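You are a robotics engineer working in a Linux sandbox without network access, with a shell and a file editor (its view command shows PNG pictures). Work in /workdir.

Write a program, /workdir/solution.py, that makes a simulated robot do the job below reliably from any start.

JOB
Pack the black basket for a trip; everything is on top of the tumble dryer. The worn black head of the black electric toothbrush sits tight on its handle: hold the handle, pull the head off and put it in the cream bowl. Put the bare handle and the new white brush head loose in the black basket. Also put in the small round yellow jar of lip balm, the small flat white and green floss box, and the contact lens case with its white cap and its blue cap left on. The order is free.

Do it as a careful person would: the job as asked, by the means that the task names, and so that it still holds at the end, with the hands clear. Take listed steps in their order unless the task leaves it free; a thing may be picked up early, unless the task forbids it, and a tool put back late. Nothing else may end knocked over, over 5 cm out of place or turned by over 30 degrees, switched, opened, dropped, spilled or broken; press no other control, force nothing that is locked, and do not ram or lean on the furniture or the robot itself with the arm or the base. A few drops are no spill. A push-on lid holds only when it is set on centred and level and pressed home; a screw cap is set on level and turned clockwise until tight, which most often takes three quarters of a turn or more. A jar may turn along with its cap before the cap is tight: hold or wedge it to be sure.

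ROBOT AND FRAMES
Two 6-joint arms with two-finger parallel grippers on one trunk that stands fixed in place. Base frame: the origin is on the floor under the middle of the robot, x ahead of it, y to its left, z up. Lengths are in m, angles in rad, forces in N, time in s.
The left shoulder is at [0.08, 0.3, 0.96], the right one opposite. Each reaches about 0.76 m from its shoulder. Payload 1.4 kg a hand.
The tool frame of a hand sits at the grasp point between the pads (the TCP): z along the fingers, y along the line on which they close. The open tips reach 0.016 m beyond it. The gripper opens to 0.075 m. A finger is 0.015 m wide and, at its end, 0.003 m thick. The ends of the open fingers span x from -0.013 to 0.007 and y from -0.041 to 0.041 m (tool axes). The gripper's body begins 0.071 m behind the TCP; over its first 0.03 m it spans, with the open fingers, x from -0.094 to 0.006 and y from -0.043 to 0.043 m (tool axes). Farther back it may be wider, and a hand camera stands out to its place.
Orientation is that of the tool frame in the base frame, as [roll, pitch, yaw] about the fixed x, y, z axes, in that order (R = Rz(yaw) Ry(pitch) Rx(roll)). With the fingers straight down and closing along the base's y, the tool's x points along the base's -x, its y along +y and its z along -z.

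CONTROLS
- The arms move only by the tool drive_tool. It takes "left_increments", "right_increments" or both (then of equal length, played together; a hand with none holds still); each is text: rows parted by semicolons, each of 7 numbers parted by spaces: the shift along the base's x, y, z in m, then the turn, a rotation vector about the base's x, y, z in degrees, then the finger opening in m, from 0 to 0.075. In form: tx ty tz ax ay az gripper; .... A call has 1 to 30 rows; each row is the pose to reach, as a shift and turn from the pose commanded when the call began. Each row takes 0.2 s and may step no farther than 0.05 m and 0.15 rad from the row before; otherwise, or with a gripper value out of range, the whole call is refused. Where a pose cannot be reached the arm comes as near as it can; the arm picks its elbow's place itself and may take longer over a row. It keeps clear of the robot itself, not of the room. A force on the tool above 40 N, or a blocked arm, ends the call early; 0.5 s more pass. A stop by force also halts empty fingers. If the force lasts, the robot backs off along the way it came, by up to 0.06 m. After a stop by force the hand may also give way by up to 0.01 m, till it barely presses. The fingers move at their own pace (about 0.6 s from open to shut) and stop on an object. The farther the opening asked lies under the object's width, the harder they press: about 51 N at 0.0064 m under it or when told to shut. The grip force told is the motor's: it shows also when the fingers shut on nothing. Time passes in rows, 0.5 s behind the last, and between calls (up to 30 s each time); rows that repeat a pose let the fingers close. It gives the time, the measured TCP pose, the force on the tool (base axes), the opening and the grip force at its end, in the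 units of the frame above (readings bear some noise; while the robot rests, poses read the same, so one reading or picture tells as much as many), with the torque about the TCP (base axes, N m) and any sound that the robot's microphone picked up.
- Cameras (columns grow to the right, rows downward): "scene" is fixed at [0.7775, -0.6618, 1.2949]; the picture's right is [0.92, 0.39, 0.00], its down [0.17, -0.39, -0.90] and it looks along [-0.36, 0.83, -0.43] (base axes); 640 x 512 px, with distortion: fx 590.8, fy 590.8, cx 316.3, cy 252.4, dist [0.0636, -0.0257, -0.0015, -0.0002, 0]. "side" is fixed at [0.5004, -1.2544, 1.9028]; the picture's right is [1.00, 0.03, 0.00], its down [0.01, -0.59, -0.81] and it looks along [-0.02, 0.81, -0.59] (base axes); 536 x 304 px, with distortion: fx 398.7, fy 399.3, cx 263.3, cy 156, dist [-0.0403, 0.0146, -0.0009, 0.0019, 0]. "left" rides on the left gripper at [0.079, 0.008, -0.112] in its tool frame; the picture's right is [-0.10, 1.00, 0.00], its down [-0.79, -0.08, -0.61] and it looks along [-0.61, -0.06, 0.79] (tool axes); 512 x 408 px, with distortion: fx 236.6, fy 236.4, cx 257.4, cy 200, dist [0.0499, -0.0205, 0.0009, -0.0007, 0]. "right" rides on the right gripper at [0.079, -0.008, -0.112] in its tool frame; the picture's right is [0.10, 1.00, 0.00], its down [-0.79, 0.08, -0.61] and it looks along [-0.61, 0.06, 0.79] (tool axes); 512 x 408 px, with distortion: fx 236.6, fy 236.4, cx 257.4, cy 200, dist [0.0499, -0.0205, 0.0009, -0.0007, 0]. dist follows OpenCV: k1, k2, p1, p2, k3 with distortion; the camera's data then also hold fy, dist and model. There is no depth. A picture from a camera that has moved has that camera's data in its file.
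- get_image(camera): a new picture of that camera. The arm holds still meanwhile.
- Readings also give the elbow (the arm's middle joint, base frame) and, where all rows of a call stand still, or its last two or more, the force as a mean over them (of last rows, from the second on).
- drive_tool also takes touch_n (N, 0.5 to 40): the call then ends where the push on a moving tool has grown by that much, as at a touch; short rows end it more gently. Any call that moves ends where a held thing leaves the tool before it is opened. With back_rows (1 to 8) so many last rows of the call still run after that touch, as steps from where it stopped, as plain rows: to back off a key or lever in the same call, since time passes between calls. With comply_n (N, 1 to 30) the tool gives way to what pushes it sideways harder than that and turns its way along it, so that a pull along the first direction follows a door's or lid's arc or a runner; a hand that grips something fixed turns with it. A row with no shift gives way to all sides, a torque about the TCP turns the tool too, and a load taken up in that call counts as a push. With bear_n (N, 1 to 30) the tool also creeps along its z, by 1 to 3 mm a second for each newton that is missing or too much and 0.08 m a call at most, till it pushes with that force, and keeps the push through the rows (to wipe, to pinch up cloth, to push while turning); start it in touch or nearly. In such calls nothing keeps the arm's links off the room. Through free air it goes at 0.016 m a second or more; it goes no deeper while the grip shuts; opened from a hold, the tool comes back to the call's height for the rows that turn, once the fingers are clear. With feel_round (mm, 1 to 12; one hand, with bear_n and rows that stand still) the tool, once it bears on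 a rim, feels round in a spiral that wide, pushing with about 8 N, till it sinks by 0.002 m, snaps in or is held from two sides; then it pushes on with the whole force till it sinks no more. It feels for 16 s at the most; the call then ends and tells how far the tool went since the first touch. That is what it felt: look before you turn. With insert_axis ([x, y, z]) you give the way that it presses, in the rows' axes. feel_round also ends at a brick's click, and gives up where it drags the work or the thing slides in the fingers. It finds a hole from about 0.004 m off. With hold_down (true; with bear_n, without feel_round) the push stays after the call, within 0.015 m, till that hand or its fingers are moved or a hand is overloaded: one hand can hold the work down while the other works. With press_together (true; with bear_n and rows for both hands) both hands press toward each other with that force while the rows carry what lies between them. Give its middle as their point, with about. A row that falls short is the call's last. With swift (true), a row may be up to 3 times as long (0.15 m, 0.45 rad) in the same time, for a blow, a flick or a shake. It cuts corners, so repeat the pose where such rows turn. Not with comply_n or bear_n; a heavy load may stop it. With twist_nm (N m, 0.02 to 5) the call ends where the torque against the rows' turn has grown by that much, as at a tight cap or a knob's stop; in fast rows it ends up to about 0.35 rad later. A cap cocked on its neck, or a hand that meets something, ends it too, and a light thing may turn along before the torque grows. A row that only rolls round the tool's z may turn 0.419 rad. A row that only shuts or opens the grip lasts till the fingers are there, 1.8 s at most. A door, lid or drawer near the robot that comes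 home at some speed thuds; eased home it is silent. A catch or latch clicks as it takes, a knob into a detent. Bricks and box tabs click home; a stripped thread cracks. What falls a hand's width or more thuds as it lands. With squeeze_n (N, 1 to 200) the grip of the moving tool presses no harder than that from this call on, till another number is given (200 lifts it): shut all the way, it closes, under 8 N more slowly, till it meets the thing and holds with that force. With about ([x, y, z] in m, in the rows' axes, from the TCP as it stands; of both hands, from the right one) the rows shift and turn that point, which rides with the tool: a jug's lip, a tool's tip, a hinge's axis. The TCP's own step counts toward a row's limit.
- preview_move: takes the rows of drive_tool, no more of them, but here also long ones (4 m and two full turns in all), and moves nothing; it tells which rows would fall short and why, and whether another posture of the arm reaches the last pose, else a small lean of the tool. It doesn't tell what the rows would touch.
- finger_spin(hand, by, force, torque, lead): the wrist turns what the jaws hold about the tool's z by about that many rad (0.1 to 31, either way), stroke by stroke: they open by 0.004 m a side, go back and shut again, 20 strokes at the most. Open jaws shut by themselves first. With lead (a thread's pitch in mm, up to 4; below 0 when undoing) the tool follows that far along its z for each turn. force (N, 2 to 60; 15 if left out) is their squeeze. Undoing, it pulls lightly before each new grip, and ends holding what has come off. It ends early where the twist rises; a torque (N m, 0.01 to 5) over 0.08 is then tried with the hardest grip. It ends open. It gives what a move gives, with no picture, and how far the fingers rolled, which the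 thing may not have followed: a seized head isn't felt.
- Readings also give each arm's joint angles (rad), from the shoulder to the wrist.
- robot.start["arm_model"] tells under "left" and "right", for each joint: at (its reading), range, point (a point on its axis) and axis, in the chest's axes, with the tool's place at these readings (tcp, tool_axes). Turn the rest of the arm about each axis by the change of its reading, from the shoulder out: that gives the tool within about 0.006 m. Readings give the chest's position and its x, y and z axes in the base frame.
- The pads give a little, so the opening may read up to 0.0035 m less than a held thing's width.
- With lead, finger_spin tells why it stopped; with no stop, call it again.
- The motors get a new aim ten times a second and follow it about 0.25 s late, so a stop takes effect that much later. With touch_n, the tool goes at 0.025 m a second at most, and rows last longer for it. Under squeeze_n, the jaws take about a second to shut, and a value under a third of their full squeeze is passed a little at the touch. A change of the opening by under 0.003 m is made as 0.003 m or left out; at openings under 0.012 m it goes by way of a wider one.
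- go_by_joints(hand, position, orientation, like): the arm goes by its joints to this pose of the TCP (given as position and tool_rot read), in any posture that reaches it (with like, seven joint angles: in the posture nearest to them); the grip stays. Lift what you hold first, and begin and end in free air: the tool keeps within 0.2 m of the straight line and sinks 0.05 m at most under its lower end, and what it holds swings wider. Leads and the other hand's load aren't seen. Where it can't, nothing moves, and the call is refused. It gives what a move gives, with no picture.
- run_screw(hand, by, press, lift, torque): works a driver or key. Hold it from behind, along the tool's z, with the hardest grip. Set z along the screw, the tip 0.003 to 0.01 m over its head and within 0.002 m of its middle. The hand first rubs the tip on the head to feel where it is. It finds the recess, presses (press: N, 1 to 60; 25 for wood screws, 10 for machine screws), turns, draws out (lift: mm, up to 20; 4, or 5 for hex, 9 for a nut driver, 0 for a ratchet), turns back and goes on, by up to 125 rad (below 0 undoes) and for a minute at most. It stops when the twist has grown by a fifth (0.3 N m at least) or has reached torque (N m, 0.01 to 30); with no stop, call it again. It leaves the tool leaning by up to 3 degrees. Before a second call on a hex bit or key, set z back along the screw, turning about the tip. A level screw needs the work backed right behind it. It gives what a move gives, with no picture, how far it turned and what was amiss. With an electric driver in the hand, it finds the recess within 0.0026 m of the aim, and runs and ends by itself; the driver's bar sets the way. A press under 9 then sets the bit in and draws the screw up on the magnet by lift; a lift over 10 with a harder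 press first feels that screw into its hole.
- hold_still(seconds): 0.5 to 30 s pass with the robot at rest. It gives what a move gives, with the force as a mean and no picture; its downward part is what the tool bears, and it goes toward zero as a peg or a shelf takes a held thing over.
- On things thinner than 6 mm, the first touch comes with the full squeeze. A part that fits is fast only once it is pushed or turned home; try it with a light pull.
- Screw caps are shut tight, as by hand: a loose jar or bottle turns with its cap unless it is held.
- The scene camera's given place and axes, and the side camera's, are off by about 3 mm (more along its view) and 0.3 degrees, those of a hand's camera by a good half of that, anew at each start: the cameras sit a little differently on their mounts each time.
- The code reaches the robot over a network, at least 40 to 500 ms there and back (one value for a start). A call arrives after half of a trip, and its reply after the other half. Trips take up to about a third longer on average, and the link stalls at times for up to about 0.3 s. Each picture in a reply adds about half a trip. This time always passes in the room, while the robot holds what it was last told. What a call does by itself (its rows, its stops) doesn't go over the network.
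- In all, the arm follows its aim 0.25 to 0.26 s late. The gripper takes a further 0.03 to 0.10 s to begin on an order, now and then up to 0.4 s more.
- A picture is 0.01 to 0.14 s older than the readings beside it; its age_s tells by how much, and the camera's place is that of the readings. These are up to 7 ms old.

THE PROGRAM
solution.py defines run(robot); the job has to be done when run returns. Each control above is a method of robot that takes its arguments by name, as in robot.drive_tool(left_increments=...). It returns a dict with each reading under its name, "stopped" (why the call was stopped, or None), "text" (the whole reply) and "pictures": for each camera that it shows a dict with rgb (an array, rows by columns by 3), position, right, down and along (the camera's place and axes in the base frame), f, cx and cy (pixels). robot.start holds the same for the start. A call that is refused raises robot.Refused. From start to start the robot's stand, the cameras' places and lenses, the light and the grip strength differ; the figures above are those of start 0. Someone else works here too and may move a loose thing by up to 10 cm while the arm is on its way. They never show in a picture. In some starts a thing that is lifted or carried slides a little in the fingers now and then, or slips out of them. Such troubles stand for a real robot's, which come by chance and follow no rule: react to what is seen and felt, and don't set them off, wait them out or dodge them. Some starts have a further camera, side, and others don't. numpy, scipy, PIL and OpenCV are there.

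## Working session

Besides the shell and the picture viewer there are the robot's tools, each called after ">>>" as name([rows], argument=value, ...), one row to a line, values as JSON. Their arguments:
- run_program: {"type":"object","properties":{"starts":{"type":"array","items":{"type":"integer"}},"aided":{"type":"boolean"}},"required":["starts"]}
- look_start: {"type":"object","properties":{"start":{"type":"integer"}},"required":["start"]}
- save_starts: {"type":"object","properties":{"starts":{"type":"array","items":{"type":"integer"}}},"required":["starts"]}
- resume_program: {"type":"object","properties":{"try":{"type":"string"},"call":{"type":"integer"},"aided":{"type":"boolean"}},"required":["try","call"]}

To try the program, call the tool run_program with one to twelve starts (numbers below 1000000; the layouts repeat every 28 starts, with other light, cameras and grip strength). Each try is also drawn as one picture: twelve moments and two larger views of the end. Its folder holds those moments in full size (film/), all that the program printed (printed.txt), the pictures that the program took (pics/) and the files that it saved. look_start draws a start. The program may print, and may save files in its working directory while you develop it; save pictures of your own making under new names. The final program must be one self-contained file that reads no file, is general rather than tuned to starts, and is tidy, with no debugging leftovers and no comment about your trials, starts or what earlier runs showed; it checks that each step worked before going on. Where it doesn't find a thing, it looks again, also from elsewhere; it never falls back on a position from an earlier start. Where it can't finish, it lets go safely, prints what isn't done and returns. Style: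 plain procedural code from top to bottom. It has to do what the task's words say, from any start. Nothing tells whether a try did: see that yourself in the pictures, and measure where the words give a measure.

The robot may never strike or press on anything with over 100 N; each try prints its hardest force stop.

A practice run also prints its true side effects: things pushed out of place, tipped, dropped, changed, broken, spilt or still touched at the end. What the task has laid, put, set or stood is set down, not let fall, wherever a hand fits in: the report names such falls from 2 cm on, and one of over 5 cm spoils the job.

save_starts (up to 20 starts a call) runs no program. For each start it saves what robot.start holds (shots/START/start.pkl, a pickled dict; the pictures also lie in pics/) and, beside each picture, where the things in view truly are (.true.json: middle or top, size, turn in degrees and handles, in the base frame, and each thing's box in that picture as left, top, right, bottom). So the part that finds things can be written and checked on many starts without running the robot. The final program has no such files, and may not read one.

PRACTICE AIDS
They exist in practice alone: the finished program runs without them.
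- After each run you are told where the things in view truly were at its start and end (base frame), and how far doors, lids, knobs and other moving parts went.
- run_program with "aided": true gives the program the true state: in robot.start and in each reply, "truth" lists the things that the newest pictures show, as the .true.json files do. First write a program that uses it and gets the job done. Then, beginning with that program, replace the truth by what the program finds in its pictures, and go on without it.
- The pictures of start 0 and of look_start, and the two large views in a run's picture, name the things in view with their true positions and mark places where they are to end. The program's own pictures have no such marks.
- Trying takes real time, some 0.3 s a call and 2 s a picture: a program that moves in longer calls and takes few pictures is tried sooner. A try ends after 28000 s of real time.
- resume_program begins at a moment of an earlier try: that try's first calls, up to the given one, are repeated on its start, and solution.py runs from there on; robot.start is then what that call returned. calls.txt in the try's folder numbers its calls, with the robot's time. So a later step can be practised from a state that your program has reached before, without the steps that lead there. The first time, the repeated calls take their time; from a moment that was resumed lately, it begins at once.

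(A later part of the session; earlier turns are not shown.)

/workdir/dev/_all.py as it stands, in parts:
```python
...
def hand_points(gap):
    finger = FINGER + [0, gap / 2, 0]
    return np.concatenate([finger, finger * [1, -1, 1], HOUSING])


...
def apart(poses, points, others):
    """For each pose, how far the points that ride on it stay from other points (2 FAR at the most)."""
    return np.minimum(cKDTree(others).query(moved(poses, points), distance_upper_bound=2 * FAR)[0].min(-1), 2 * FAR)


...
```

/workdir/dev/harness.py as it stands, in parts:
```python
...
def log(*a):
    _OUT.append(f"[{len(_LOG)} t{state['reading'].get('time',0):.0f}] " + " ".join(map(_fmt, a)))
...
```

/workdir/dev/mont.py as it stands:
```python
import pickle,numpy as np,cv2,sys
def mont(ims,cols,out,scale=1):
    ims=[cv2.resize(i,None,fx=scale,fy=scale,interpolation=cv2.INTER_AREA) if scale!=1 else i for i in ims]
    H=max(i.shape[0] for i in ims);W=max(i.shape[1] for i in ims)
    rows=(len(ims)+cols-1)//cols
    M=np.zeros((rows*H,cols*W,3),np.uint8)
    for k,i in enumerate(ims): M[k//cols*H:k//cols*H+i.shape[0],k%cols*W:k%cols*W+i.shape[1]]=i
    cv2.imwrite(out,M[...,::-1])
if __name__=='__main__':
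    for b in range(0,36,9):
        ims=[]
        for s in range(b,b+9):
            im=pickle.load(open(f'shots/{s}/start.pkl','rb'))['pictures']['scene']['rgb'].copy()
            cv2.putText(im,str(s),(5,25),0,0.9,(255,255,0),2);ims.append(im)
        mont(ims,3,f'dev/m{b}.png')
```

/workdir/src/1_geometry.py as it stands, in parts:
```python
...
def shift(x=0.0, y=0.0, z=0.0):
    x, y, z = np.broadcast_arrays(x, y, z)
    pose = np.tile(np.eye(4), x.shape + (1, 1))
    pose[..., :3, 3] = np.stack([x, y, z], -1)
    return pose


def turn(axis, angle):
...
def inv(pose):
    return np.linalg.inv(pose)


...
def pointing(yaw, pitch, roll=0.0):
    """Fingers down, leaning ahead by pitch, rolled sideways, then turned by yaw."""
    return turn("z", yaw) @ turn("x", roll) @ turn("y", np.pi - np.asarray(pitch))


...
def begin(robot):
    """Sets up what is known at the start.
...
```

>>> run_program(starts=[13,14,15,16,17,18], aided=true)

```text
start 13: the program ran to its end; ended at 287 s after 208 calls; force stops 0; side effects: none; picture: runs/012_start13/film.png
truly, at the start (base frame, m): electric toothbrush middle [0.506, 0.22, 0.866], turned -90.0 degrees; black brush basket top [0.48, 0.08, 0.853], turned 0.0 degrees; lip balm jar middle [0.54, -0.03, 0.863], turned -90.0 degrees; sealed floss box middle [0.47, 0.32, 0.858], turned -90.0 degrees; contact lens case middle [0.45, -0.04, 0.856], turned 0.0 degrees; new brush head middle [0.519, -0.131, 0.856], turned 0.0 degrees; worn brush head middle [0.389, 0.22, 0.865], turned -90.0 degrees; tumble dryer water tank middle [0.378, 0.308, 0.768], slid to 0.0 (shut 0.0, open 0.2); lather bowl middle [0.6, 0.32, 0.873], turned -90.0 degrees; tumble dryer program dial middle [0.296, 0.125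, 0.776], turned to 0.0 degrees (shut 0.0, open 315.0); tumble dryer start button middle [0.304, -0.135, 0.76], slid to -0.0 (shut 0.0, open 0.002); black brush basket middle [0.48, 0.08, 0.895], turned 0.0 degrees; washing machine start button middle [0.324, 0.495, 0.76], slid to -0.0 (shut 0.0, open 0.002); white lens case cap middle [0.434, -0.04, 0.86], turned 0.0 degrees; blue lens case cap middle [0.466, -0.04, 0.86], turned 0.0 degrees; tumble dryer power button middle [0.304, -0.03, 0.76], slid to -0.0 (shut 0.0, open 0.002)
truly, at the end (base frame, m): electric toothbrush middle [0.48, 0.057, 0.884], turned -93.0 degrees; lip balm jar middle [0.527, 0.099, 0.867], turned -77.0 degrees; sealed floss box middle [0.445, 0.079, 0.862], turned 180.0 degrees; new brush head middle [0.459, 0.112, 0.871], turned -82.0 degrees; tumble dryer water tank middle [0.378, 0.308, 0.768], slid to 0.0 (shut 0.0, open 0.2); washing machine start button middle [0.324, 0.495, 0.76], slid to -0.0 (shut 0.0, open 0.002); worn brush head middle [0.592, 0.319, 0.881], turned -58.0 degrees; lather bowl middle [0.6, 0.32, 0.873], turned -90.0 degrees; tumble dryer start button middle [0.304, -0.135, 0.76], slid to -0.0 (shut 0.0, open 0.002); tumble dryer program dial middle [0.296, 0.125, 0.776], turned to 0.0 degrees (shut 0.0, open 315.0); blue lens case cap middle [0.494, 0.101, 0.864], turned 88.0 degrees; black brush basket middle [0.48, 0.08, 0.895], turned 0.0 degrees; white lens case cap middle [0.493, 0.069, 0.864], turned 88.0 degrees; toothbrush power button middle [0.511, 0.069, 0.889], slid to -0.0 (shut 0.0, open 0.003); blue hand towel middle [0.581, 0.585, 0.858], its own corners [[0.428, 0.484, 0.855], [0.728, 0.484, 0.854], [0.729, 0.492, 0.863], [0.431, 0.493, 0.864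]], 58% lying open; tumble dryer power button middle [0.304, -0.03, 0.76], slid to -0.0 (shut 0.0, open 0.002)
truly, parts that move: tumble dryer water tank slides from 0 (shut) to 200 (open) mm: 0 at the start, 0 to 0 on the way, 0 at the end; tumble dryer program dial turns from 0 (shut) to 315 (open) degrees: 0 at the start, 0 to 0 on the way, 0 at the end; tumble dryer start button slides from 0 (shut) to 2 (open) mm: -0 at the start, -0 to -0 on the way, -0 at the end; washing machine start button slides from 0 (shut) to 2 (open) mm: -0 at the start, -0 to -0 on the way, -0 at the end; tumble dryer power button slides from 0 (shut) to 2 (open) mm: -0 at the start, -0 to -0 on the way, -0 at the end; toothbrush power button slides from 0 (shut) to 3 (open) mm: -0 at the start, -0 to -0 on the way, -0 at the end

start 14: the program ran to its end; ended at 295 s after 215 calls; force stops 0; side effects: none; picture: runs/012_start14/film.png
truly, at the start (base frame, m): electric toothbrush middle [0.506, 0.17, 0.866], turned -90.0 degrees; black brush basket top [0.48, 0.03, 0.853], turned 0.0 degrees; lip balm jar middle [0.54, -0.08, 0.863], turned -90.0 degrees; sealed floss box middle [0.47, 0.27, 0.858], turned -90.0 degrees; contact lens case middle [0.45, -0.09, 0.856], turned 0.0 degrees; new brush head middle [0.519, -0.181, 0.856], turned 0.0 degrees; tumble dryer water tank middle [0.378, 0.258, 0.768], slid to 0.0 (shut 0.0, open 0.2); worn brush head middle [0.389, 0.17, 0.865], turned -90.0 degrees; lather bowl middle [0.6, 0.27, 0.873], turned -90.0 degrees; washing machine start button middle [0.324, 0.445, 0.76], slid to -0.0 (shut 0.0, open 0.002); white lens case cap middle [0.434, -0.09, 0.86], turned 0.0 degrees; blue lens case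 cap middle [0.466, -0.09, 0.86], turned 0.0 degrees; tumble dryer program dial middle [0.296, 0.075, 0.776], turned to 0.0 degrees (shut 0.0, open 315.0); black brush basket middle [0.48, 0.03, 0.895], turned 0.0 degrees; blue hand towel middle [0.581, 0.535, 0.858], its own corners [[0.428, 0.434, 0.855], [0.728, 0.434, 0.854], [0.729, 0.442, 0.863], [0.431, 0.443, 0.864]], 58% lying open; tooth mug middle [0.7, -0.15, 0.898], turned -90.0 degrees
truly, at the end (base frame, m): electric toothbrush middle [0.478, 0.008, 0.884], turned 86.0 degrees; black brush basket top [0.48, 0.03, 0.853], turned 0.0 degrees; lip balm jar middle [0.532, 0.039, 0.867], turned -82.0 degrees; sealed floss box middle [0.445, 0.025, 0.862], turned -178.0 degrees; new brush head middle [0.457, 0.062, 0.87], turned -126.0 degrees; tumble dryer water tank middle [0.378, 0.258, 0.768], slid to 0.0 (shut 0.0, open 0.2); worn brush head middle [0.595, 0.269, 0.881], turned -69.0 degrees; tumble dryer start button middle [0.304, -0.185, 0.76], slid to -0.0 (shut 0.0, open 0.002); lather bowl middle [0.601, 0.27, 0.873], turned -90.0 degrees; blue hand towel middle [0.581, 0.535, 0.858], its own corners [[0.428, 0.434, 0.855], [0.728, 0.434, 0.854], [0.729, 0.442, 0.863], [0.431, 0.443, 0.864]], 58% lying open; tumble dryer program dial middle [0.296, 0.075, 0.776], turned to 0.0 degrees (shut 0.0, open 315.0); blue lens case cap middle [0.494, 0.049, 0.864], turned 93.0 degrees; tumble dryer power button middle [0.304, -0.08, 0.76], slid to -0.0 (shut 0.0, open 0.002); black brush basket middle [0.48, 0.03, 0.895], turned 0.0 degrees; white lens case cap middle [0.496, 0.017, 0.864], turned 93.0 degrees; washing machine program dial middle [0.316, 0.705, 0.776], turned to 0.0 degrees (shut 0.0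, open 315.0)
truly, parts that move: tumble dryer water tank slides from 0 (shut) to 200 (open) mm: 0 at the start, 0 to 0 on the way, 0 at the end; washing machine start button slides from 0 (shut) to 2 (open) mm: -0 at the start, -0 to -0 on the way, -0 at the end; tumble dryer program dial turns from 0 (shut) to 315 (open) degrees: 0 at the start, 0 to 0 on the way, 0 at the end; washing machine program dial turns from 0 (shut) to 315 (open) degrees: 0 at the start, 0 to 0 on the way, 0 at the end; tumble dryer door turns from 0 (shut) to 130 (open) degrees: 0 at the start, 0 to 0 on the way, 0 at the end; tumble dryer power button slides from 0 (shut) to 2 (open) mm: -0 at the start, -0 to -0 on the way, -0 at the end; tumble dryer start button slides from 0 (shut) to 2 (open) mm: -0 at the start, -0 to -0 on the way, -0 at the end; toothbrush power button slides from 0 (shut) to 3 (open) mm: -0 at the start, -0 to -0 on the way, -0 at the end

start 15: the program ran to its end; ended at 364 s after 236 calls; force stops 0; side effects: none; picture: runs/012_start15/film.png
truly, at the start (base frame, m): electric toothbrush middle [0.556, 0.12, 0.866], turned -90.0 degrees; black brush basket top [0.53, -0.02, 0.853], turned 0.0 degrees; lip balm jar middle [0.59, -0.13, 0.863], turned -90.0 degrees; sealed floss box middle [0.52, 0.22, 0.858], turned -90.0 degrees; contact lens case middle [0.5, -0.14, 0.856], turned 0.0 degrees; new brush head middle [0.569, -0.231, 0.856], turned 0.0 degrees; tumble dryer start button middle [0.354, -0.235, 0.76], slid to -0.0 (shut 0.0, open 0.002); tumble dryer water tank middle [0.428, 0.208, 0.768], slid to 0.0 (shut 0.0, open 0.2); washing machine start button middle [0.374, 0.395, 0.76], slid to -0.0 (shut 0.0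, open 0.002); white lens case cap middle [0.484, -0.14, 0.86], turned 0.0 degrees; worn brush head middle [0.439, 0.12, 0.865], turned -90.0 degrees; blue lens case cap middle [0.516, -0.14, 0.86], turned 0.0 degrees; tumble dryer power button middle [0.354, -0.13, 0.76], slid to -0.0 (shut 0.0, open 0.002); washing machine power button middle [0.374, 0.5, 0.76], slid to -0.0 (shut 0.0, open 0.002); lather bowl middle [0.65, 0.22, 0.873], turned -90.0 degrees; blue hand towel middle [0.631, 0.485, 0.858], its own corners [[0.478, 0.384, 0.855], [0.778, 0.384, 0.854], [0.779, 0.392, 0.863], [0.481, 0.393, 0.864]], 58% lying open
truly, at the end (base frame, m): electric toothbrush middle [0.539, -0.033, 0.893], turned 89.0 degrees; black brush basket top [0.528, -0.02, 0.853], turned 0.0 degrees; lip balm jar middle [0.563, -0.007, 0.867], turned -65.0 degrees; sealed floss box middle [0.505, -0.018, 0.862], turned -179.0 degrees; new brush head middle [0.502, -0.001, 0.888], turned 77.0 degrees; tumble dryer start button middle [0.354, -0.235, 0.76], slid to -0.0 (shut 0.0, open 0.002); tumble dryer water tank middle [0.428, 0.208, 0.768], slid to 0.0 (shut 0.0, open 0.2); tumble dryer power button middle [0.354, -0.13, 0.76], slid to -0.0 (shut 0.0, open 0.002); blue hand towel middle [0.631, 0.485, 0.858], its own corners [[0.478, 0.384, 0.855], [0.778, 0.384, 0.854], [0.779, 0.392, 0.863], [0.481, 0.393, 0.864]], 58% lying open; worn brush head middle [0.648, 0.221, 0.881], turned -162.0 degrees; washing machine program dial middle [0.366, 0.655, 0.776], turned to 0.0 degrees (shut 0.0, open 315.0); lather bowl middle [0.651, 0.217, 0.873], turned -88.0 degrees; white lens case cap middle [0.507, -0.041, 0.88], turned 79.0 degrees; tumble dryer program dial middle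 [0.346, 0.025, 0.776], turned to 0.0 degrees (shut 0.0, open 315.0); black brush basket middle [0.528, -0.02, 0.895], turned 0.0 degrees; blue lens case cap middle [0.513, -0.009, 0.88], turned 79.0 degrees
truly, parts that move: tumble dryer start button slides from 0 (shut) to 2 (open) mm: -0 at the start, -0 to -0 on the way, -0 at the end; tumble dryer water tank slides from 0 (shut) to 200 (open) mm: 0 at the start, 0 to 0 on the way, 0 at the end; washing machine start button slides from 0 (shut) to 2 (open) mm: -0 at the start, -0 to -0 on the way, -0 at the end; tumble dryer power button slides from 0 (shut) to 2 (open) mm: -0 at the start, -0 to -0 on the way, -0 at the end; washing machine power button slides from 0 (shut) to 2 (open) mm: -0 at the start, -0 to -0 on the way, -0 at the end; tumble dryer program dial turns from 0 (shut) to 315 (open) degrees: 0 at the start, 0 to 0 on the way, 0 at the end; washing machine program dial turns from 0 (shut) to 315 (open) degrees: 0 at the start, 0 to 0 on the way, 0 at the end; tumble dryer door turns from 0 (shut) to 130 (open) degrees: 0 at the start, 0 to 0 on the way, 0 at the end

start 16: the program ran to its end; ended at 356 s after 218 calls; force stops 0; side effects: none; picture: runs/012_start16/film.png
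truly, at the start (base frame, m): electric toothbrush middle [0.506, 0.22, 0.866], turned -90.0 degrees; black brush basket top [0.48, 0.08, 0.853], turned 0.0 degrees; lip balm jar middle [0.54, -0.03, 0.863], turned -90.0 degrees; sealed floss box middle [0.47, 0.32, 0.858], turned -90.0 degrees; contact lens case middle [0.45, -0.04, 0.856], turned 0.0 degrees; new brush head middle [0.519, -0.131, 0.856], turned 0.0 degrees; worn brush head middle [0.389, 0.22, 0.865], turned -90.0 degrees; tumble dryer water tank middle [0.378, 0.308, 0.768], slid to 0.0 (shut 0.0, open 0.2); lather bowl middle [0.6, 0.32, 0.873], turned -90.0 degrees; tumble dryer program dial middle [0.296, 0.125, 0.776], turned to 0.0 degrees (shut 0.0, open 315.0); black brush basket middle [0.48, 0.08, 0.895], turned 0.0 degrees; washing machine start button middle [0.324, 0.495, 0.76], slid to -0.0 (shut 0.0, open 0.002); white lens case cap middle [0.434, -0.04, 0.86], turned 0.0 degrees; blue lens case cap middle [0.466, -0.04, 0.86], turned 0.0 degrees; blue hand towel middle [0.581, 0.585, 0.858], its own corners [[0.428, 0.484, 0.855], [0.728, 0.484, 0.854], [0.729, 0.492, 0.863], [0.431, 0.493, 0.864]], 58% lying open; tooth mug middle [0.7, -0.1, 0.898], turned -90.0 degrees
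truly, at the end (base frame, m): electric toothbrush middle [0.472, 0.092, 0.893], turned 103.0 degrees; black brush basket top [0.48, 0.08, 0.853], turned 0.0 degrees; lip balm jar middle [0.524, 0.092, 0.867], turned -81.0 degrees; sealed floss box middle [0.448, 0.081, 0.862], turned 180.0 degrees; new brush head middle [0.445, 0.097, 0.875], turned -117.0 degrees; tumble dryer water tank middle [0.378, 0.308, 0.768], slid to 0.0 (shut 0.0, open 0.2); worn brush head middle [0.597, 0.323, 0.881], turned -130.0 degrees; lather bowl middle [0.604, 0.32, 0.873], turned -89.0 degrees; tumble dryer program dial middle [0.296, 0.125, 0.776], turned to 0.0 degrees (shut 0.0, open 315.0); blue lens case cap middle [0.491, 0.099, 0.864], turned 87.0 degrees; tumble dryer start button middle [0.304, -0.135, 0.76], slid to -0.0 (shut 0.0, open 0.002); black brush basket middle [0.48, 0.08, 0.895], turned 0.0 degrees; white lens case cap middle [0.49, 0.067, 0.864], turned 87.0 degrees; blue hand towel middle [0.581, 0.585, 0.858], its own corners [[0.428, 0.484, 0.855], [0.728, 0.484, 0.854], [0.729, 0.492, 0.863], [0.431, 0.493, 0.864]], 58% lying open
truly, parts that move: tumble dryer water tank slides from 0 (shut) to 200 (open) mm: 0 at the start, 0 to 0 on the way, 0 at the end; tumble dryer program dial turns from 0 (shut) to 315 (open) degrees: 0 at the start, 0 to 0 on the way, 0 at the end; washing machine start button slides from 0 (shut) to 2 (open) mm: -0 at the start, -0 to -0 on the way, -0 at the end; tumble dryer power button slides from 0 (shut) to 2 (open) mm: -0 at the start, -0 to -0 on the way, -0 at the end; toothbrush power button slides from 0 (shut) to 3 (open) mm: 0.7 at the start, 0.7 to 0.7 on the way, 0.7 at the end; tumble dryer door turns from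 0 (shut) to 130 (open) degrees: 0 at the start, 0 to 0 on the way, 0 at the end; tumble dryer start button slides from 0 (shut) to 2 (open) mm: -0 at the start, -0 to -0 on the way, -0 at the end

start 17: the program ran to its end; ended at 392 s after 214 calls; force stops 0; side effects: none; picture: runs/012_start17/film.png
truly, at the start (base frame, m): electric toothbrush middle [0.506, 0.17, 0.866], turned -90.0 degrees; lip balm jar middle [0.54, -0.08, 0.863], turned -90.0 degrees; sealed floss box middle [0.47, 0.27, 0.858], turned -90.0 degrees; contact lens case middle [0.45, -0.09, 0.856], turned 0.0 degrees; new brush head middle [0.519, -0.181, 0.856], turned 0.0 degrees; tumble dryer water tank middle [0.378, 0.258, 0.768], slid to 0.0 (shut 0.0, open 0.2); worn brush head middle [0.389, 0.17, 0.865], turned -90.0 degrees; washing machine start button middle [0.324, 0.445, 0.76], slid to -0.0 (shut 0.0, open 0.002); lather bowl middle [0.6, 0.27, 0.873], turned -90.0 degrees; white lens case cap middle [0.434, -0.09, 0.86], turned 0.0 degrees; blue lens case cap middle [0.466, -0.09, 0.86], turned 0.0 degrees; black brush basket middle [0.48, 0.03, 0.895], turned 0.0 degrees; blue hand towel middle [0.581, 0.535, 0.858], its own corners [[0.428, 0.434, 0.855], [0.728, 0.434, 0.854], [0.729, 0.442, 0.863], [0.431, 0.443, 0.864]], 58% lying open; tooth mug middle [0.7, -0.15, 0.898], turned -90.0 degrees
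truly, at the end (base frame, m): electric toothbrush middle [0.479, 0.041, 0.896], turned 90.0 degrees; black brush basket top [0.48, 0.03, 0.853], turned 0.0 degrees; lip balm jar middle [0.524, 0.045, 0.867], turned -75.0 degrees; sealed floss box middle [0.444, 0.025, 0.862], turned 178.0 degrees; new brush head middle [0.462, 0.037, 0.876], turned 15.0 degrees; worn brush head middle [0.596, 0.272, 0.881], turned -109.0 degrees; tumble dryer start button middle [0.304, -0.185, 0.76], slid to -0.0 (shut 0.0, open 0.002); lather bowl middle [0.603, 0.27, 0.873], turned -89.0 degrees; blue hand towel middle [0.581, 0.535, 0.858], its own corners [[0.428, 0.434, 0.855], [0.728, 0.434, 0.854], [0.729, 0.442, 0.863], [0.431, 0.443, 0.864]], 58% lying open; blue lens case cap middle [0.49, 0.048, 0.864], turned 89.0 degrees; black brush basket middle [0.48, 0.03, 0.895], turned 0.0 degrees; tumble dryer power button middle [0.304, -0.08, 0.76], slid to -0.0 (shut 0.0, open 0.002); white lens case cap middle [0.49, 0.016, 0.864], turned 89.0 degrees
truly, parts that move: tumble dryer water tank slides from 0 (shut) to 200 (open) mm: 0 at the start, 0 to 0 on the way, 0 at the end; washing machine start button slides from 0 (shut) to 2 (open) mm: -0 at the start, -0 to -0 on the way, -0 at the end; tumble dryer power button slides from 0 (shut) to 2 (open) mm: -0 at the start, -0 to -0 on the way, -0 at the end; tumble dryer program dial turns from 0 (shut) to 315 (open) degrees: 0 at the start, 0 to 0 on the way, 0 at the end; washing machine program dial turns from 0 (shut) to 315 (open) degrees: 0 at the start, 0 to 0 on the way, 0 at the end; tumble dryer door turns from 0 (shut) to 130 (open) degrees: 0 at the start, 0 to 0 on the way, 0 at the end; tumble dryer start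 button slides from 0 (shut) to 2 (open) mm: -0 at the start, -0 to -0 on the way, -0 at the end

start 18: the program ran to its end; ended at 359 s after 209 calls; force stops 0; side effects: none; picture: runs/012_start18/film.png
truly, at the start (base frame, m): electric toothbrush middle [0.556, 0.12, 0.866], turned -90.0 degrees; black brush basket top [0.53, -0.02, 0.853], turned 0.0 degrees; lip balm jar middle [0.59, -0.13, 0.863], turned -90.0 degrees; sealed floss box middle [0.52, 0.22, 0.858], turned -90.0 degrees; contact lens case middle [0.5, -0.14, 0.856], turned 0.0 degrees; new brush head middle [0.569, -0.231, 0.856], turned 0.0 degrees; tumble dryer start button middle [0.354, -0.235, 0.76], slid to -0.0 (shut 0.0, open 0.002); tumble dryer water tank middle [0.428, 0.208, 0.768], slid to 0.0 (shut 0.0, open 0.2); washing machine start button middle [0.374, 0.395, 0.76], slid to -0.0 (shut 0.0, open 0.002); white lens case cap middle [0.484, -0.14, 0.86], turned 0.0 degrees; worn brush head middle [0.439, 0.12, 0.865], turned -90.0 degrees; blue lens case cap middle [0.516, -0.14, 0.86], turned 0.0 degrees; tumble dryer power button middle [0.354, -0.13, 0.76], slid to -0.0 (shut 0.0, open 0.002); washing machine power button middle [0.374, 0.5, 0.76], slid to -0.0 (shut 0.0, open 0.002); lather bowl middle [0.65, 0.22, 0.873], turned -90.0 degrees; blue hand towel middle [0.631, 0.485, 0.858], its own corners [[0.478, 0.384, 0.855], [0.778, 0.384, 0.854], [0.779, 0.392, 0.863], [0.481, 0.393, 0.864]], 58% lying open
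truly, at the end (base frame, m): electric toothbrush middle [0.54, -0.033, 0.884], turned 81.0 degrees; black brush basket top [0.53, -0.02, 0.853], turned 0.0 degrees; lip balm jar middle [0.575, -0.005, 0.867], turned -69.0 degrees; sealed floss box middle [0.504, -0.029, 0.862], turned 177.0 degrees; new brush head middle [0.506, 0.013, 0.871], turned -106.0 degrees; tumble dryer start button middle [0.354, -0.235, 0.76], slid to -0.0 (shut 0.0, open 0.002); tumble dryer water tank middle [0.428, 0.208, 0.768], slid to 0.0 (shut 0.0, open 0.2); tumble dryer power button middle [0.354, -0.13, 0.76], slid to -0.0 (shut 0.0, open 0.002); blue hand towel middle [0.631, 0.485, 0.858], its own corners [[0.478, 0.384, 0.855], [0.778, 0.384, 0.854], [0.779, 0.392, 0.863], [0.481, 0.393, 0.864]], 58% lying open; lather bowl middle [0.651, 0.22, 0.873], turned -90.0 degrees; worn brush head middle [0.664, 0.237, 0.882], turned 162.0 degrees; black brush basket middle [0.53, -0.02, 0.895], turned 0.0 degrees; blue lens case cap middle [0.542, 0.0, 0.864], turned 90.0 degrees; laundry pod middle [0.545, 0.728, 0.863], turned -93.0 degrees
truly, parts that move: tumble dryer start button slides from 0 (shut) to 2 (open) mm: -0 at the start, -0 to -0 on the way, -0 at the end; tumble dryer water tank slides from 0 (shut) to 200 (open) mm: 0 at the start, 0 to 0 on the way, 0 at the end; washing machine start button slides from 0 (shut) to 2 (open) mm: -0 at the start, -0 to -0 on the way, -0 at the end; tumble dryer power button slides from 0 (shut) to 2 (open) mm: -0 at the start, -0 to -0 on the way, -0 at the end; washing machine power button slides from 0 (shut) to 2 (open) mm: -0 at the start, -0 to -0 on the way, -0 at the end; tumble dryer program dial turns from 0 (shut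) to 315 (open) degrees: 0 at the start, 0 to 0 on the way, 0 at the end; tumble dryer door turns from 0 (shut) to 130 (open) degrees: 0 at the start, 0 to 0 on the way, 0 at the end
```

```bash
cd /workdir/dev && grep -E "STOP|LOST|Error|NOVESSEL|STILL|placed False" ../runs/012_*/log.txt | cut -c8-170; python - <<'E'
import pickle,glob,re,collections
snd=collections.Counter()
for f in sorted(glob.glob('/workdir/runs/01[12]*/log.pkl')):
    st,L=pickle.load(open(f,'rb'));out=[]
    for i,(n,k,o,sn) in enumerate(L):
        for m in re.findall(r'[^\n.;]*(?:sound|heard|micro)[^\n]*',o['text']): snd[re.sub(r'[\d.]+','#',m)[:110]]+=1
        if n=='get_image':
            for t in o['truth']:
                if 'toothbrush power' in t['name']: out.append((i+1,t.get('value',t.get('at',t))))
    print(f[14:-8],len(L),str(out)[:700])
print(snd)
E
```

```text
/012_start15/log.txt:[80 t131] placed False <-0.033,-0.003,0.046|90,22,-7> miss [-0.0011,-0.001,-0.01] [-5.3, -3.4, 4.7] 0.0242
/012_start15/log.txt:[103 t166] placed False <-0.035,0.014,0.060|5,21,9> miss [-0.0012,-0.0025,-0.022] [1.9, 0.7, 8.1] 0.0291
/012_start15/log.txt:[115 t180] placed False <-0.029,0.018,0.058|5,22,8> miss [-0.0088,-0.0075,-0.0208] [-0.9, -0.7, 4.4] 0.0265
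/012_start15/log.txt:[162 t254] NOVESSEL
/012_start15/log.txt:[202 t312] placed False <-0.001,0.009,0.064|-0,32,7> miss [-0.0064,-0.0054,-0.0205] [3.9, 1.4, 7.0] 0.0237
/012_start15/log.txt:[215 t328] placed False <-0.011,-0.008,0.057|-9,30,-6> miss [-0.0027,-0.0022,-0.0177] [-3.0, 0.0, 11.4] 0.0362
011_start10 222 []
011_start11 267 [(212, {'name': 'toothbrush power button', 'centre': [0.509, 0.007, 0.874], 'handles': [[0.508, 0.005, 0.872]], 'moves': 'slides', 'axis': [0.18, 0.68, 0.71], 'now': -0.0, 'shut_open': [0.0, 0.003]}), (214, {'name': 'toothbrush power button', 'centre': [0.509, 0.007, 0.874], 'handles': [[0.508, 0.005, 0.872]], 'moves': 'slides', 'axis': [0.18, 0.68, 0.71], 'now': -0.0, 'shut_open': [0.0, 0.003]}), (216, {'name': 'toothbrush power button', 'centre': [0.509, 0.007, 0.874], 'handles': [[0.508, 0.005, 0.872]], 'moves': 'slides', 'axis': [0.18, 0.68, 0.71], 'now': -0.0, 'shut_open': [0.0, 0.003]}), (218, {'name': 'toothbrush power button', 'centre': [0.509, 0.007, 0.874], 'handles': [[0.508, 0.00
011_start12 267 []
011_start9 274 [(211, {'name': 'toothbrush power button', 'centre': [0.557, -0.035, 0.89], 'handles': [[0.557, -0.033, 0.891]], 'moves': 'slides', 'axis': [0.0, -0.9, -0.43], 'now': -0.0, 'shut_open': [0.0, 0.003]}), (213, {'name': 'toothbrush power button', 'centre': [0.557, -0.035, 0.89], 'handles': [[0.557, -0.033, 0.891]], 'moves': 'slides', 'axis': [0.0, -0.9, -0.43], 'now': -0.0, 'shut_open': [0.0, 0.003]}), (215, {'name': 'toothbrush power button', 'centre': [0.557, -0.035, 0.89], 'handles': [[0.557, -0.033, 0.891]], 'moves': 'slides', 'axis': [0.0, -0.9, -0.43], 'now': -0.0, 'shut_open': [0.0, 0.003]}), (217, {'name': 'toothbrush power button', 'centre': [0.557, -0.035, 0.89], 'handles': [[0.557, -
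012_start13 208 [(194, {'name': 'toothbrush power button', 'centre': [0.511, 0.069, 0.889], 'handles': [[0.511, 0.071, 0.89]], 'moves': 'slides', 'axis': [-0.05, -0.93, -0.35], 'now': -0.0, 'shut_open': [0.0, 0.003]}), (196, {'name': 'toothbrush power button', 'centre': [0.511, 0.069, 0.889], 'handles': [[0.511, 0.071, 0.89]], 'moves': 'slides', 'axis': [-0.05, -0.93, -0.35], 'now': -0.0, 'shut_open': [0.0, 0.003]}), (198, {'name': 'toothbrush power button', 'centre': [0.511, 0.069, 0.889], 'handles': [[0.511, 0.071, 0.89]], 'moves': 'slides', 'axis': [-0.05, -0.93, -0.35], 'now': -0.0, 'shut_open': [0.0, 0.003]}), (200, {'name': 'toothbrush power button', 'centre': [0.511, 0.069, 0.889], 'handles': [[0.511
012_start14 215 [(201, {'name': 'toothbrush power button', 'centre': [0.509, 0.02, 0.881], 'handles': [[0.509, 0.023, 0.881]], 'moves': 'slides', 'axis': [-0.06, -0.99, 0.16], 'now': -0.0, 'shut_open': [0.0, 0.003]}), (203, {'name': 'toothbrush power button', 'centre': [0.509, 0.02, 0.881], 'handles': [[0.509, 0.023, 0.881]], 'moves': 'slides', 'axis': [-0.06, -0.99, 0.16], 'now': -0.0, 'shut_open': [0.0, 0.003]}), (205, {'name': 'toothbrush power button', 'centre': [0.509, 0.02, 0.881], 'handles': [[0.509, 0.023, 0.881]], 'moves': 'slides', 'axis': [-0.06, -0.99, 0.16], 'now': -0.0, 'shut_open': [0.0, 0.003]}), (207, {'name': 'toothbrush power button', 'centre': [0.509, 0.02, 0.881], 'handles': [[0.509, 0.
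012_start15 236 []
012_start16 218 [(111, {'name': 'toothbrush power button', 'centre': [0.475, 0.22, 0.853], 'handles': [[0.475, 0.22, 0.85]], 'moves': 'slides', 'axis': [0.02, 0.0, 1.0], 'now': 0.0007, 'shut_open': [0.0, 0.003]})]
012_start17 214 []
012_start18 209 []
Counter({'heard: click': 20, 'heard: pop': 10, 'heard: click, click': 1})
```

```bash
cd /workdir/dev && python - <<'E'
import pickle,glob,re,collections
for f in sorted(glob.glob('/workdir/runs/01[012]*/log.pkl')):
    st,L=pickle.load(open(f,'rb'));txt=open(f.replace('log.pkl','log.txt')).read().splitlines()
    for i,(n,k,o,sn) in enumerate(L):
        m=re.findall(r'heard: click[^\n]*',o['text'])
        if m:
            nxt=next(t for t in txt if int(t[1:].split()[0])>=i+1)
            print(f[14:-8],i+1,m[0],[h for h in('left','right') if h+'_increments' in k],{h:v[0] for h,v in sn['held'].items()},nxt[:90])
print(o['text'])
E
```

```text
010_start7 125 heard: click ['left'] {'left': 'toothbrush'} [126 t192] set down toothbrush [-0.0019,0.0019,-0.0045] 0.0127
010_start8 124 heard: click ['left'] {'left': 'toothbrush'} [125 t214] set down toothbrush [-0.0019,0.0039,-0.0103] 0.0195
011_start10 124 heard: click ['left'] {'left': 'toothbrush'} [126 t218] set down toothbrush [-0.001,0.0018,-0.0095] 0.0127
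011_start10 174 heard: click, click ['right'] {} [177 t294] down True -0.0003 miss [0.0002,-0.0013,0.0001] [2.2, -0.3, 0.9] press 0.0017
011_start11 137 heard: click ['left'] {'left': 'toothbrush'} [138 t240] set down toothbrush [-0.0002,0.0022,-0.0065] -0.0018
011_start11 207 heard: click ['right'] {} [212 t353] look right  |baske 10,1,1 |mug 21,-0 |bowl 6,3
011_start12 125 heard: click ['left'] {'left': 'toothbrush'} [125 t217] set down toothbrush [-0.0007,0.0009,-0.0037] 0.0133
011_start12 128 heard: click ['left'] {} [131 t224] down True 0.0016 miss [0.0011,-0.0003,-0.0017] [-2.4, 0.5, 2.5] press 0.0060
011_start12 206 heard: click ['right'] {} [210 t341] look right  |baske 4,-9,-1 |mug 4,-20 |bowl 16,-8
011_start9 141 heard: click ['left'] {'left': 'toothbrush'} [141 t223] set down toothbrush [-0.0012,0.0006,-0.0034] 0.0043
011_start9 144 heard: click ['left'] {} [147 t230] down True 0.0002 miss [-0.004,0.0007,-0.0005] [3.4, -0.2, 3.9] press 0.0033
012_start13 123 heard: click ['left'] {'left': 'toothbrush'} [123 t178] set down toothbrush [-0.0033,0.0035,-0.0031] 0.0094
012_start14 130 heard: click ['left'] {'left': 'toothbrush'} [130 t185] set down toothbrush [-0.0025,0.0014,-0.0026] -0.0007
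012_start14 178 heard: click ['right'] {} [181 t246] down True -0.0007 miss [-0.0005,0.0001,0.0006] [3.6, 0.7, 2.3] press -0.0001
012_start15 137 heard: click ['left'] {'left': 'toothbrush'} [138 t216] peek left  |baske 11,-4,0 |bowl 17,4 ||held tooth 8,-1,1 y-1 t1/90 foot0.85
012_start15 184 heard: click ['right'] {'right': 'handle'} [185 t289] set down handle [-0.0038,-0.0054,-0.0078] 0.0176
012_start16 131 heard: click ['left'] {'left': 'toothbrush'} [132 t222] set down toothbrush [-0.0018,0.0022,-0.0089] 0.0148
012_start16 181 heard: click ['right'] {} [184 t296] down True -0.0010 miss [0.0004,0.0004,0.001] [3.1, 2.2, 0.7] press -0.0013
012_start16 199 heard: click ['right'] {} [204 t326] peek right  |baske -1,-1,-1 |bowl 10,6
012_start17 127 heard: click ['left'] {'left': 'toothbrush'} [128 t242] set down toothbrush [-0.0028,0.0026,-0.0022] -0.0006
012_start18 126 heard: click ['left'] {'left': 'toothbrush'} [126 t223] set down toothbrush [-0.0008,0.0022,-0.0063] 0.0134
012_start18 129 heard: click ['left'] {} [132 t231] down True 0.0028 miss [-0.0038,0.0006,-0.003] [0.4, 0.8, 3.9] press 0.0074
012_start18 171 heard: click ['right'] {'right': 'handle'} [171 t293] set down handle [-0.0058,-0.0057,-0.0081] 0.0247
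time: 359.0
left_position: [0.3442, 0.3596, 1.0167]
left_tool_rot: [3.119, 0.337, 3.105]
left_contact_force: [-0.4, -0.9, -1.5]
left_ft_torque: [0.05, -0.01, 0.03]
left_finger_gap: 0.0186
left_finger_force: 0.2
left_joint angles: [-0.204, -0.066, 0.0, 1.74, 1.136, 1.515, -0.227]
left_elbow: [0.0621, 0.2999, 1.2231]
right_position: [0.3358, -0.3616, 1.0174]
right_tool_rot: [-3.115, 0.272, -3.096]
right_contact_force: [-1.8, 1.4, -2.9]
right_ft_torque: [-0.02, -0.01, -0.04]
right_finger_gap: 0.035
right_finger_force: 0.0
right_joint angles: [-0.206, -0.038, 0.0, 1.702, 1.208, 1.529, -0.243]
right_elbow: [0.07, -0.3019, 1.224]
right joints allow a turn about the tool's z of: [2.443, -1.92]
chest position: [0.0001, -0.0, 0.96]
chest axes: [[1.0, 0.0, 0.0], [0.0, 1.0, 0.0], [0.0, 0.0, 1.0]]
```

```bash
cd /workdir && cp -r src dev/src_table_version && cd dev && cat t3.py && cat > t8.py <<'E'
from lib import *
S.log=lambda *a:0
np.set_printoptions(suppress=True,linewidth=200,precision=3)
st,L=pickle.load(open(glob.glob('/workdir/runs/012_start13/log.pkl')[0],'rb'))
S.begin(types.SimpleNamespace(start=st));D=S.DEG
print(np.array(st['arm_model']['left']['range']).T, st['arm_model']['left']['at']);print(np.array(st['arm_model']['left']['point']))
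def g(x,yaw,pitch,roll): return S.shift(x)@S.turn('x',roll)@S.pointing(yaw,pitch)
for pl,pr in((28,25),(35,28),(38,35)):
  print('pitches',pl,pr)
  for roll in (60,75,90,105,120,150):
    print(roll,np.array([S.apart((S.inv(g(-d,0,pl*D,roll*D))@g(0,np.pi,pr*D,0))[None],S.hand_points(0.05),S.hand_points(0.045))[0] for d in (0.03,0.04,0.05,0.06,0.07,0.08)]))
E
python t8.py
```

```text
from t2 import *
for k in range(3):
    setup(k);P=S.state['places']
    pts=np.concatenate([S.moved(p,S.thing_points(n))[:,:2] for n,p in P.items()]);near,far=S.state['known top']=pts.min(0),pts.max(0)
    for n in ('floss','lip balm','lens case','new head'):P.pop(n)
    m,g=S.plan_grasp('left','toothbrush',S.THINGS['toothbrush']['grips'][0]);G=P.pop('toothbrush')@g
    print(k,'grasp %.3f'%m,'yaw %.0f pitch %.0f roll %.0f'%(np.arctan2(-G[0,1],G[1,1])/DEG,np.arctan2(-G[2,0],-G[2,2])/DEG,np.arcsin(G[2,1])/DEG),S.state['known top'])
    S.state['held']['left']=('toothbrush',S.inv(g));S.state['reading']=dict(S.state['reading'],left_finger_gap=.01,right_finger_gap=.026)
    t0=time.time();pl,gr,sh=S.plan_pull('left');print('%.1fs'%(time.time()-t0),[S.inverse(h,np.array([pl@S.shift(f*S.PULL*sh[h])@gr[h] for f in (0,1,1.5)]))[1] for h in S.HANDS],'carrier',S.inverse('left',pl@g)[1],'apart',S.apart(gr['right'][None],S.hand_points(.053),S.moved(gr['left'],S.hand_points(.036))),'free',[S.clearance(np.array([pl@S.shift(f*S.PULL*sh[h])@gr[h] for f in (0,.3,.6,1,1.5)]),S.hand_points(.03),S.obstacles()) for h in S.HANDS])
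    S.state['held']={'right':('handle',S.inv(gr['right'])),'left':('worn head',S.inv(gr['left'])@S.shift(S.HEAD_ON_HANDLE,0,.009))}
    m,way=S.plan_placing('right','basket');report('right','basket',way)
    m,way=S.plan_placing('left','bowl');report('left','bowl',way)
[[-2.583 -1.536  0.     0.035 -1.536  0.035 -2.059]
 [ 3.019  2.059  0.     3.054  1.536  3.107  2.059]] [-0.00349, 0.47194, 0.0, 1.62368, 1.05941, 1.57516, -0.00471]
[[ 0.06   0.3   -0.041]
 [ 0.08   0.3    0.   ]
 [ 0.08   0.3    0.   ]
 [ 0.2    0.3    0.235]
 [ 0.442  0.301  0.164]
 [ 0.481  0.301  0.09 ]
 [ 0.441  0.301  0.055]]
pitches 28 25
60 [0.001 0.002 0.003 0.002 0.001 0.003]
75 [0.002 0.001 0.002 0.003 0.006 0.008]
90 [0.001 0.001 0.002 0.002 0.012 0.019]
105 [0.002 0.003 0.003 0.009 0.018 0.026]
120 [0.001 0.004 0.005 0.013 0.021 0.031]
150 [0.002 0.001 0.01  0.019 0.028 0.038]
pitches 35 28
60 [0.002 0.001 0.001 0.002 0.004 0.013]
75 [0.002 0.003 0.002 0.004 0.012 0.02 ]
90 [0.001 0.005 0.003 0.009 0.019 0.028]
105 [0.003 0.003 0.004 0.014 0.024 0.034]
120 [0.003 0.004 0.01  0.018 0.027 0.036]
150 [0.002 0.005 0.012 0.022 0.031 0.041]
pitches 38 35
60 [0.002 0.003 0.003 0.007 0.017 0.027]
75 [0.003 0.001 0.003 0.013 0.023 0.032]
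90 [0.004 0.002 0.008 0.017 0.027 0.036]
105 [0.003 0.003 0.01  0.02  0.029 0.039]
120 [0.003 0.004 0.012 0.022 0.032 0.042]
150 [0.003 0.006 0.015 0.024 0.034 0.044]
```

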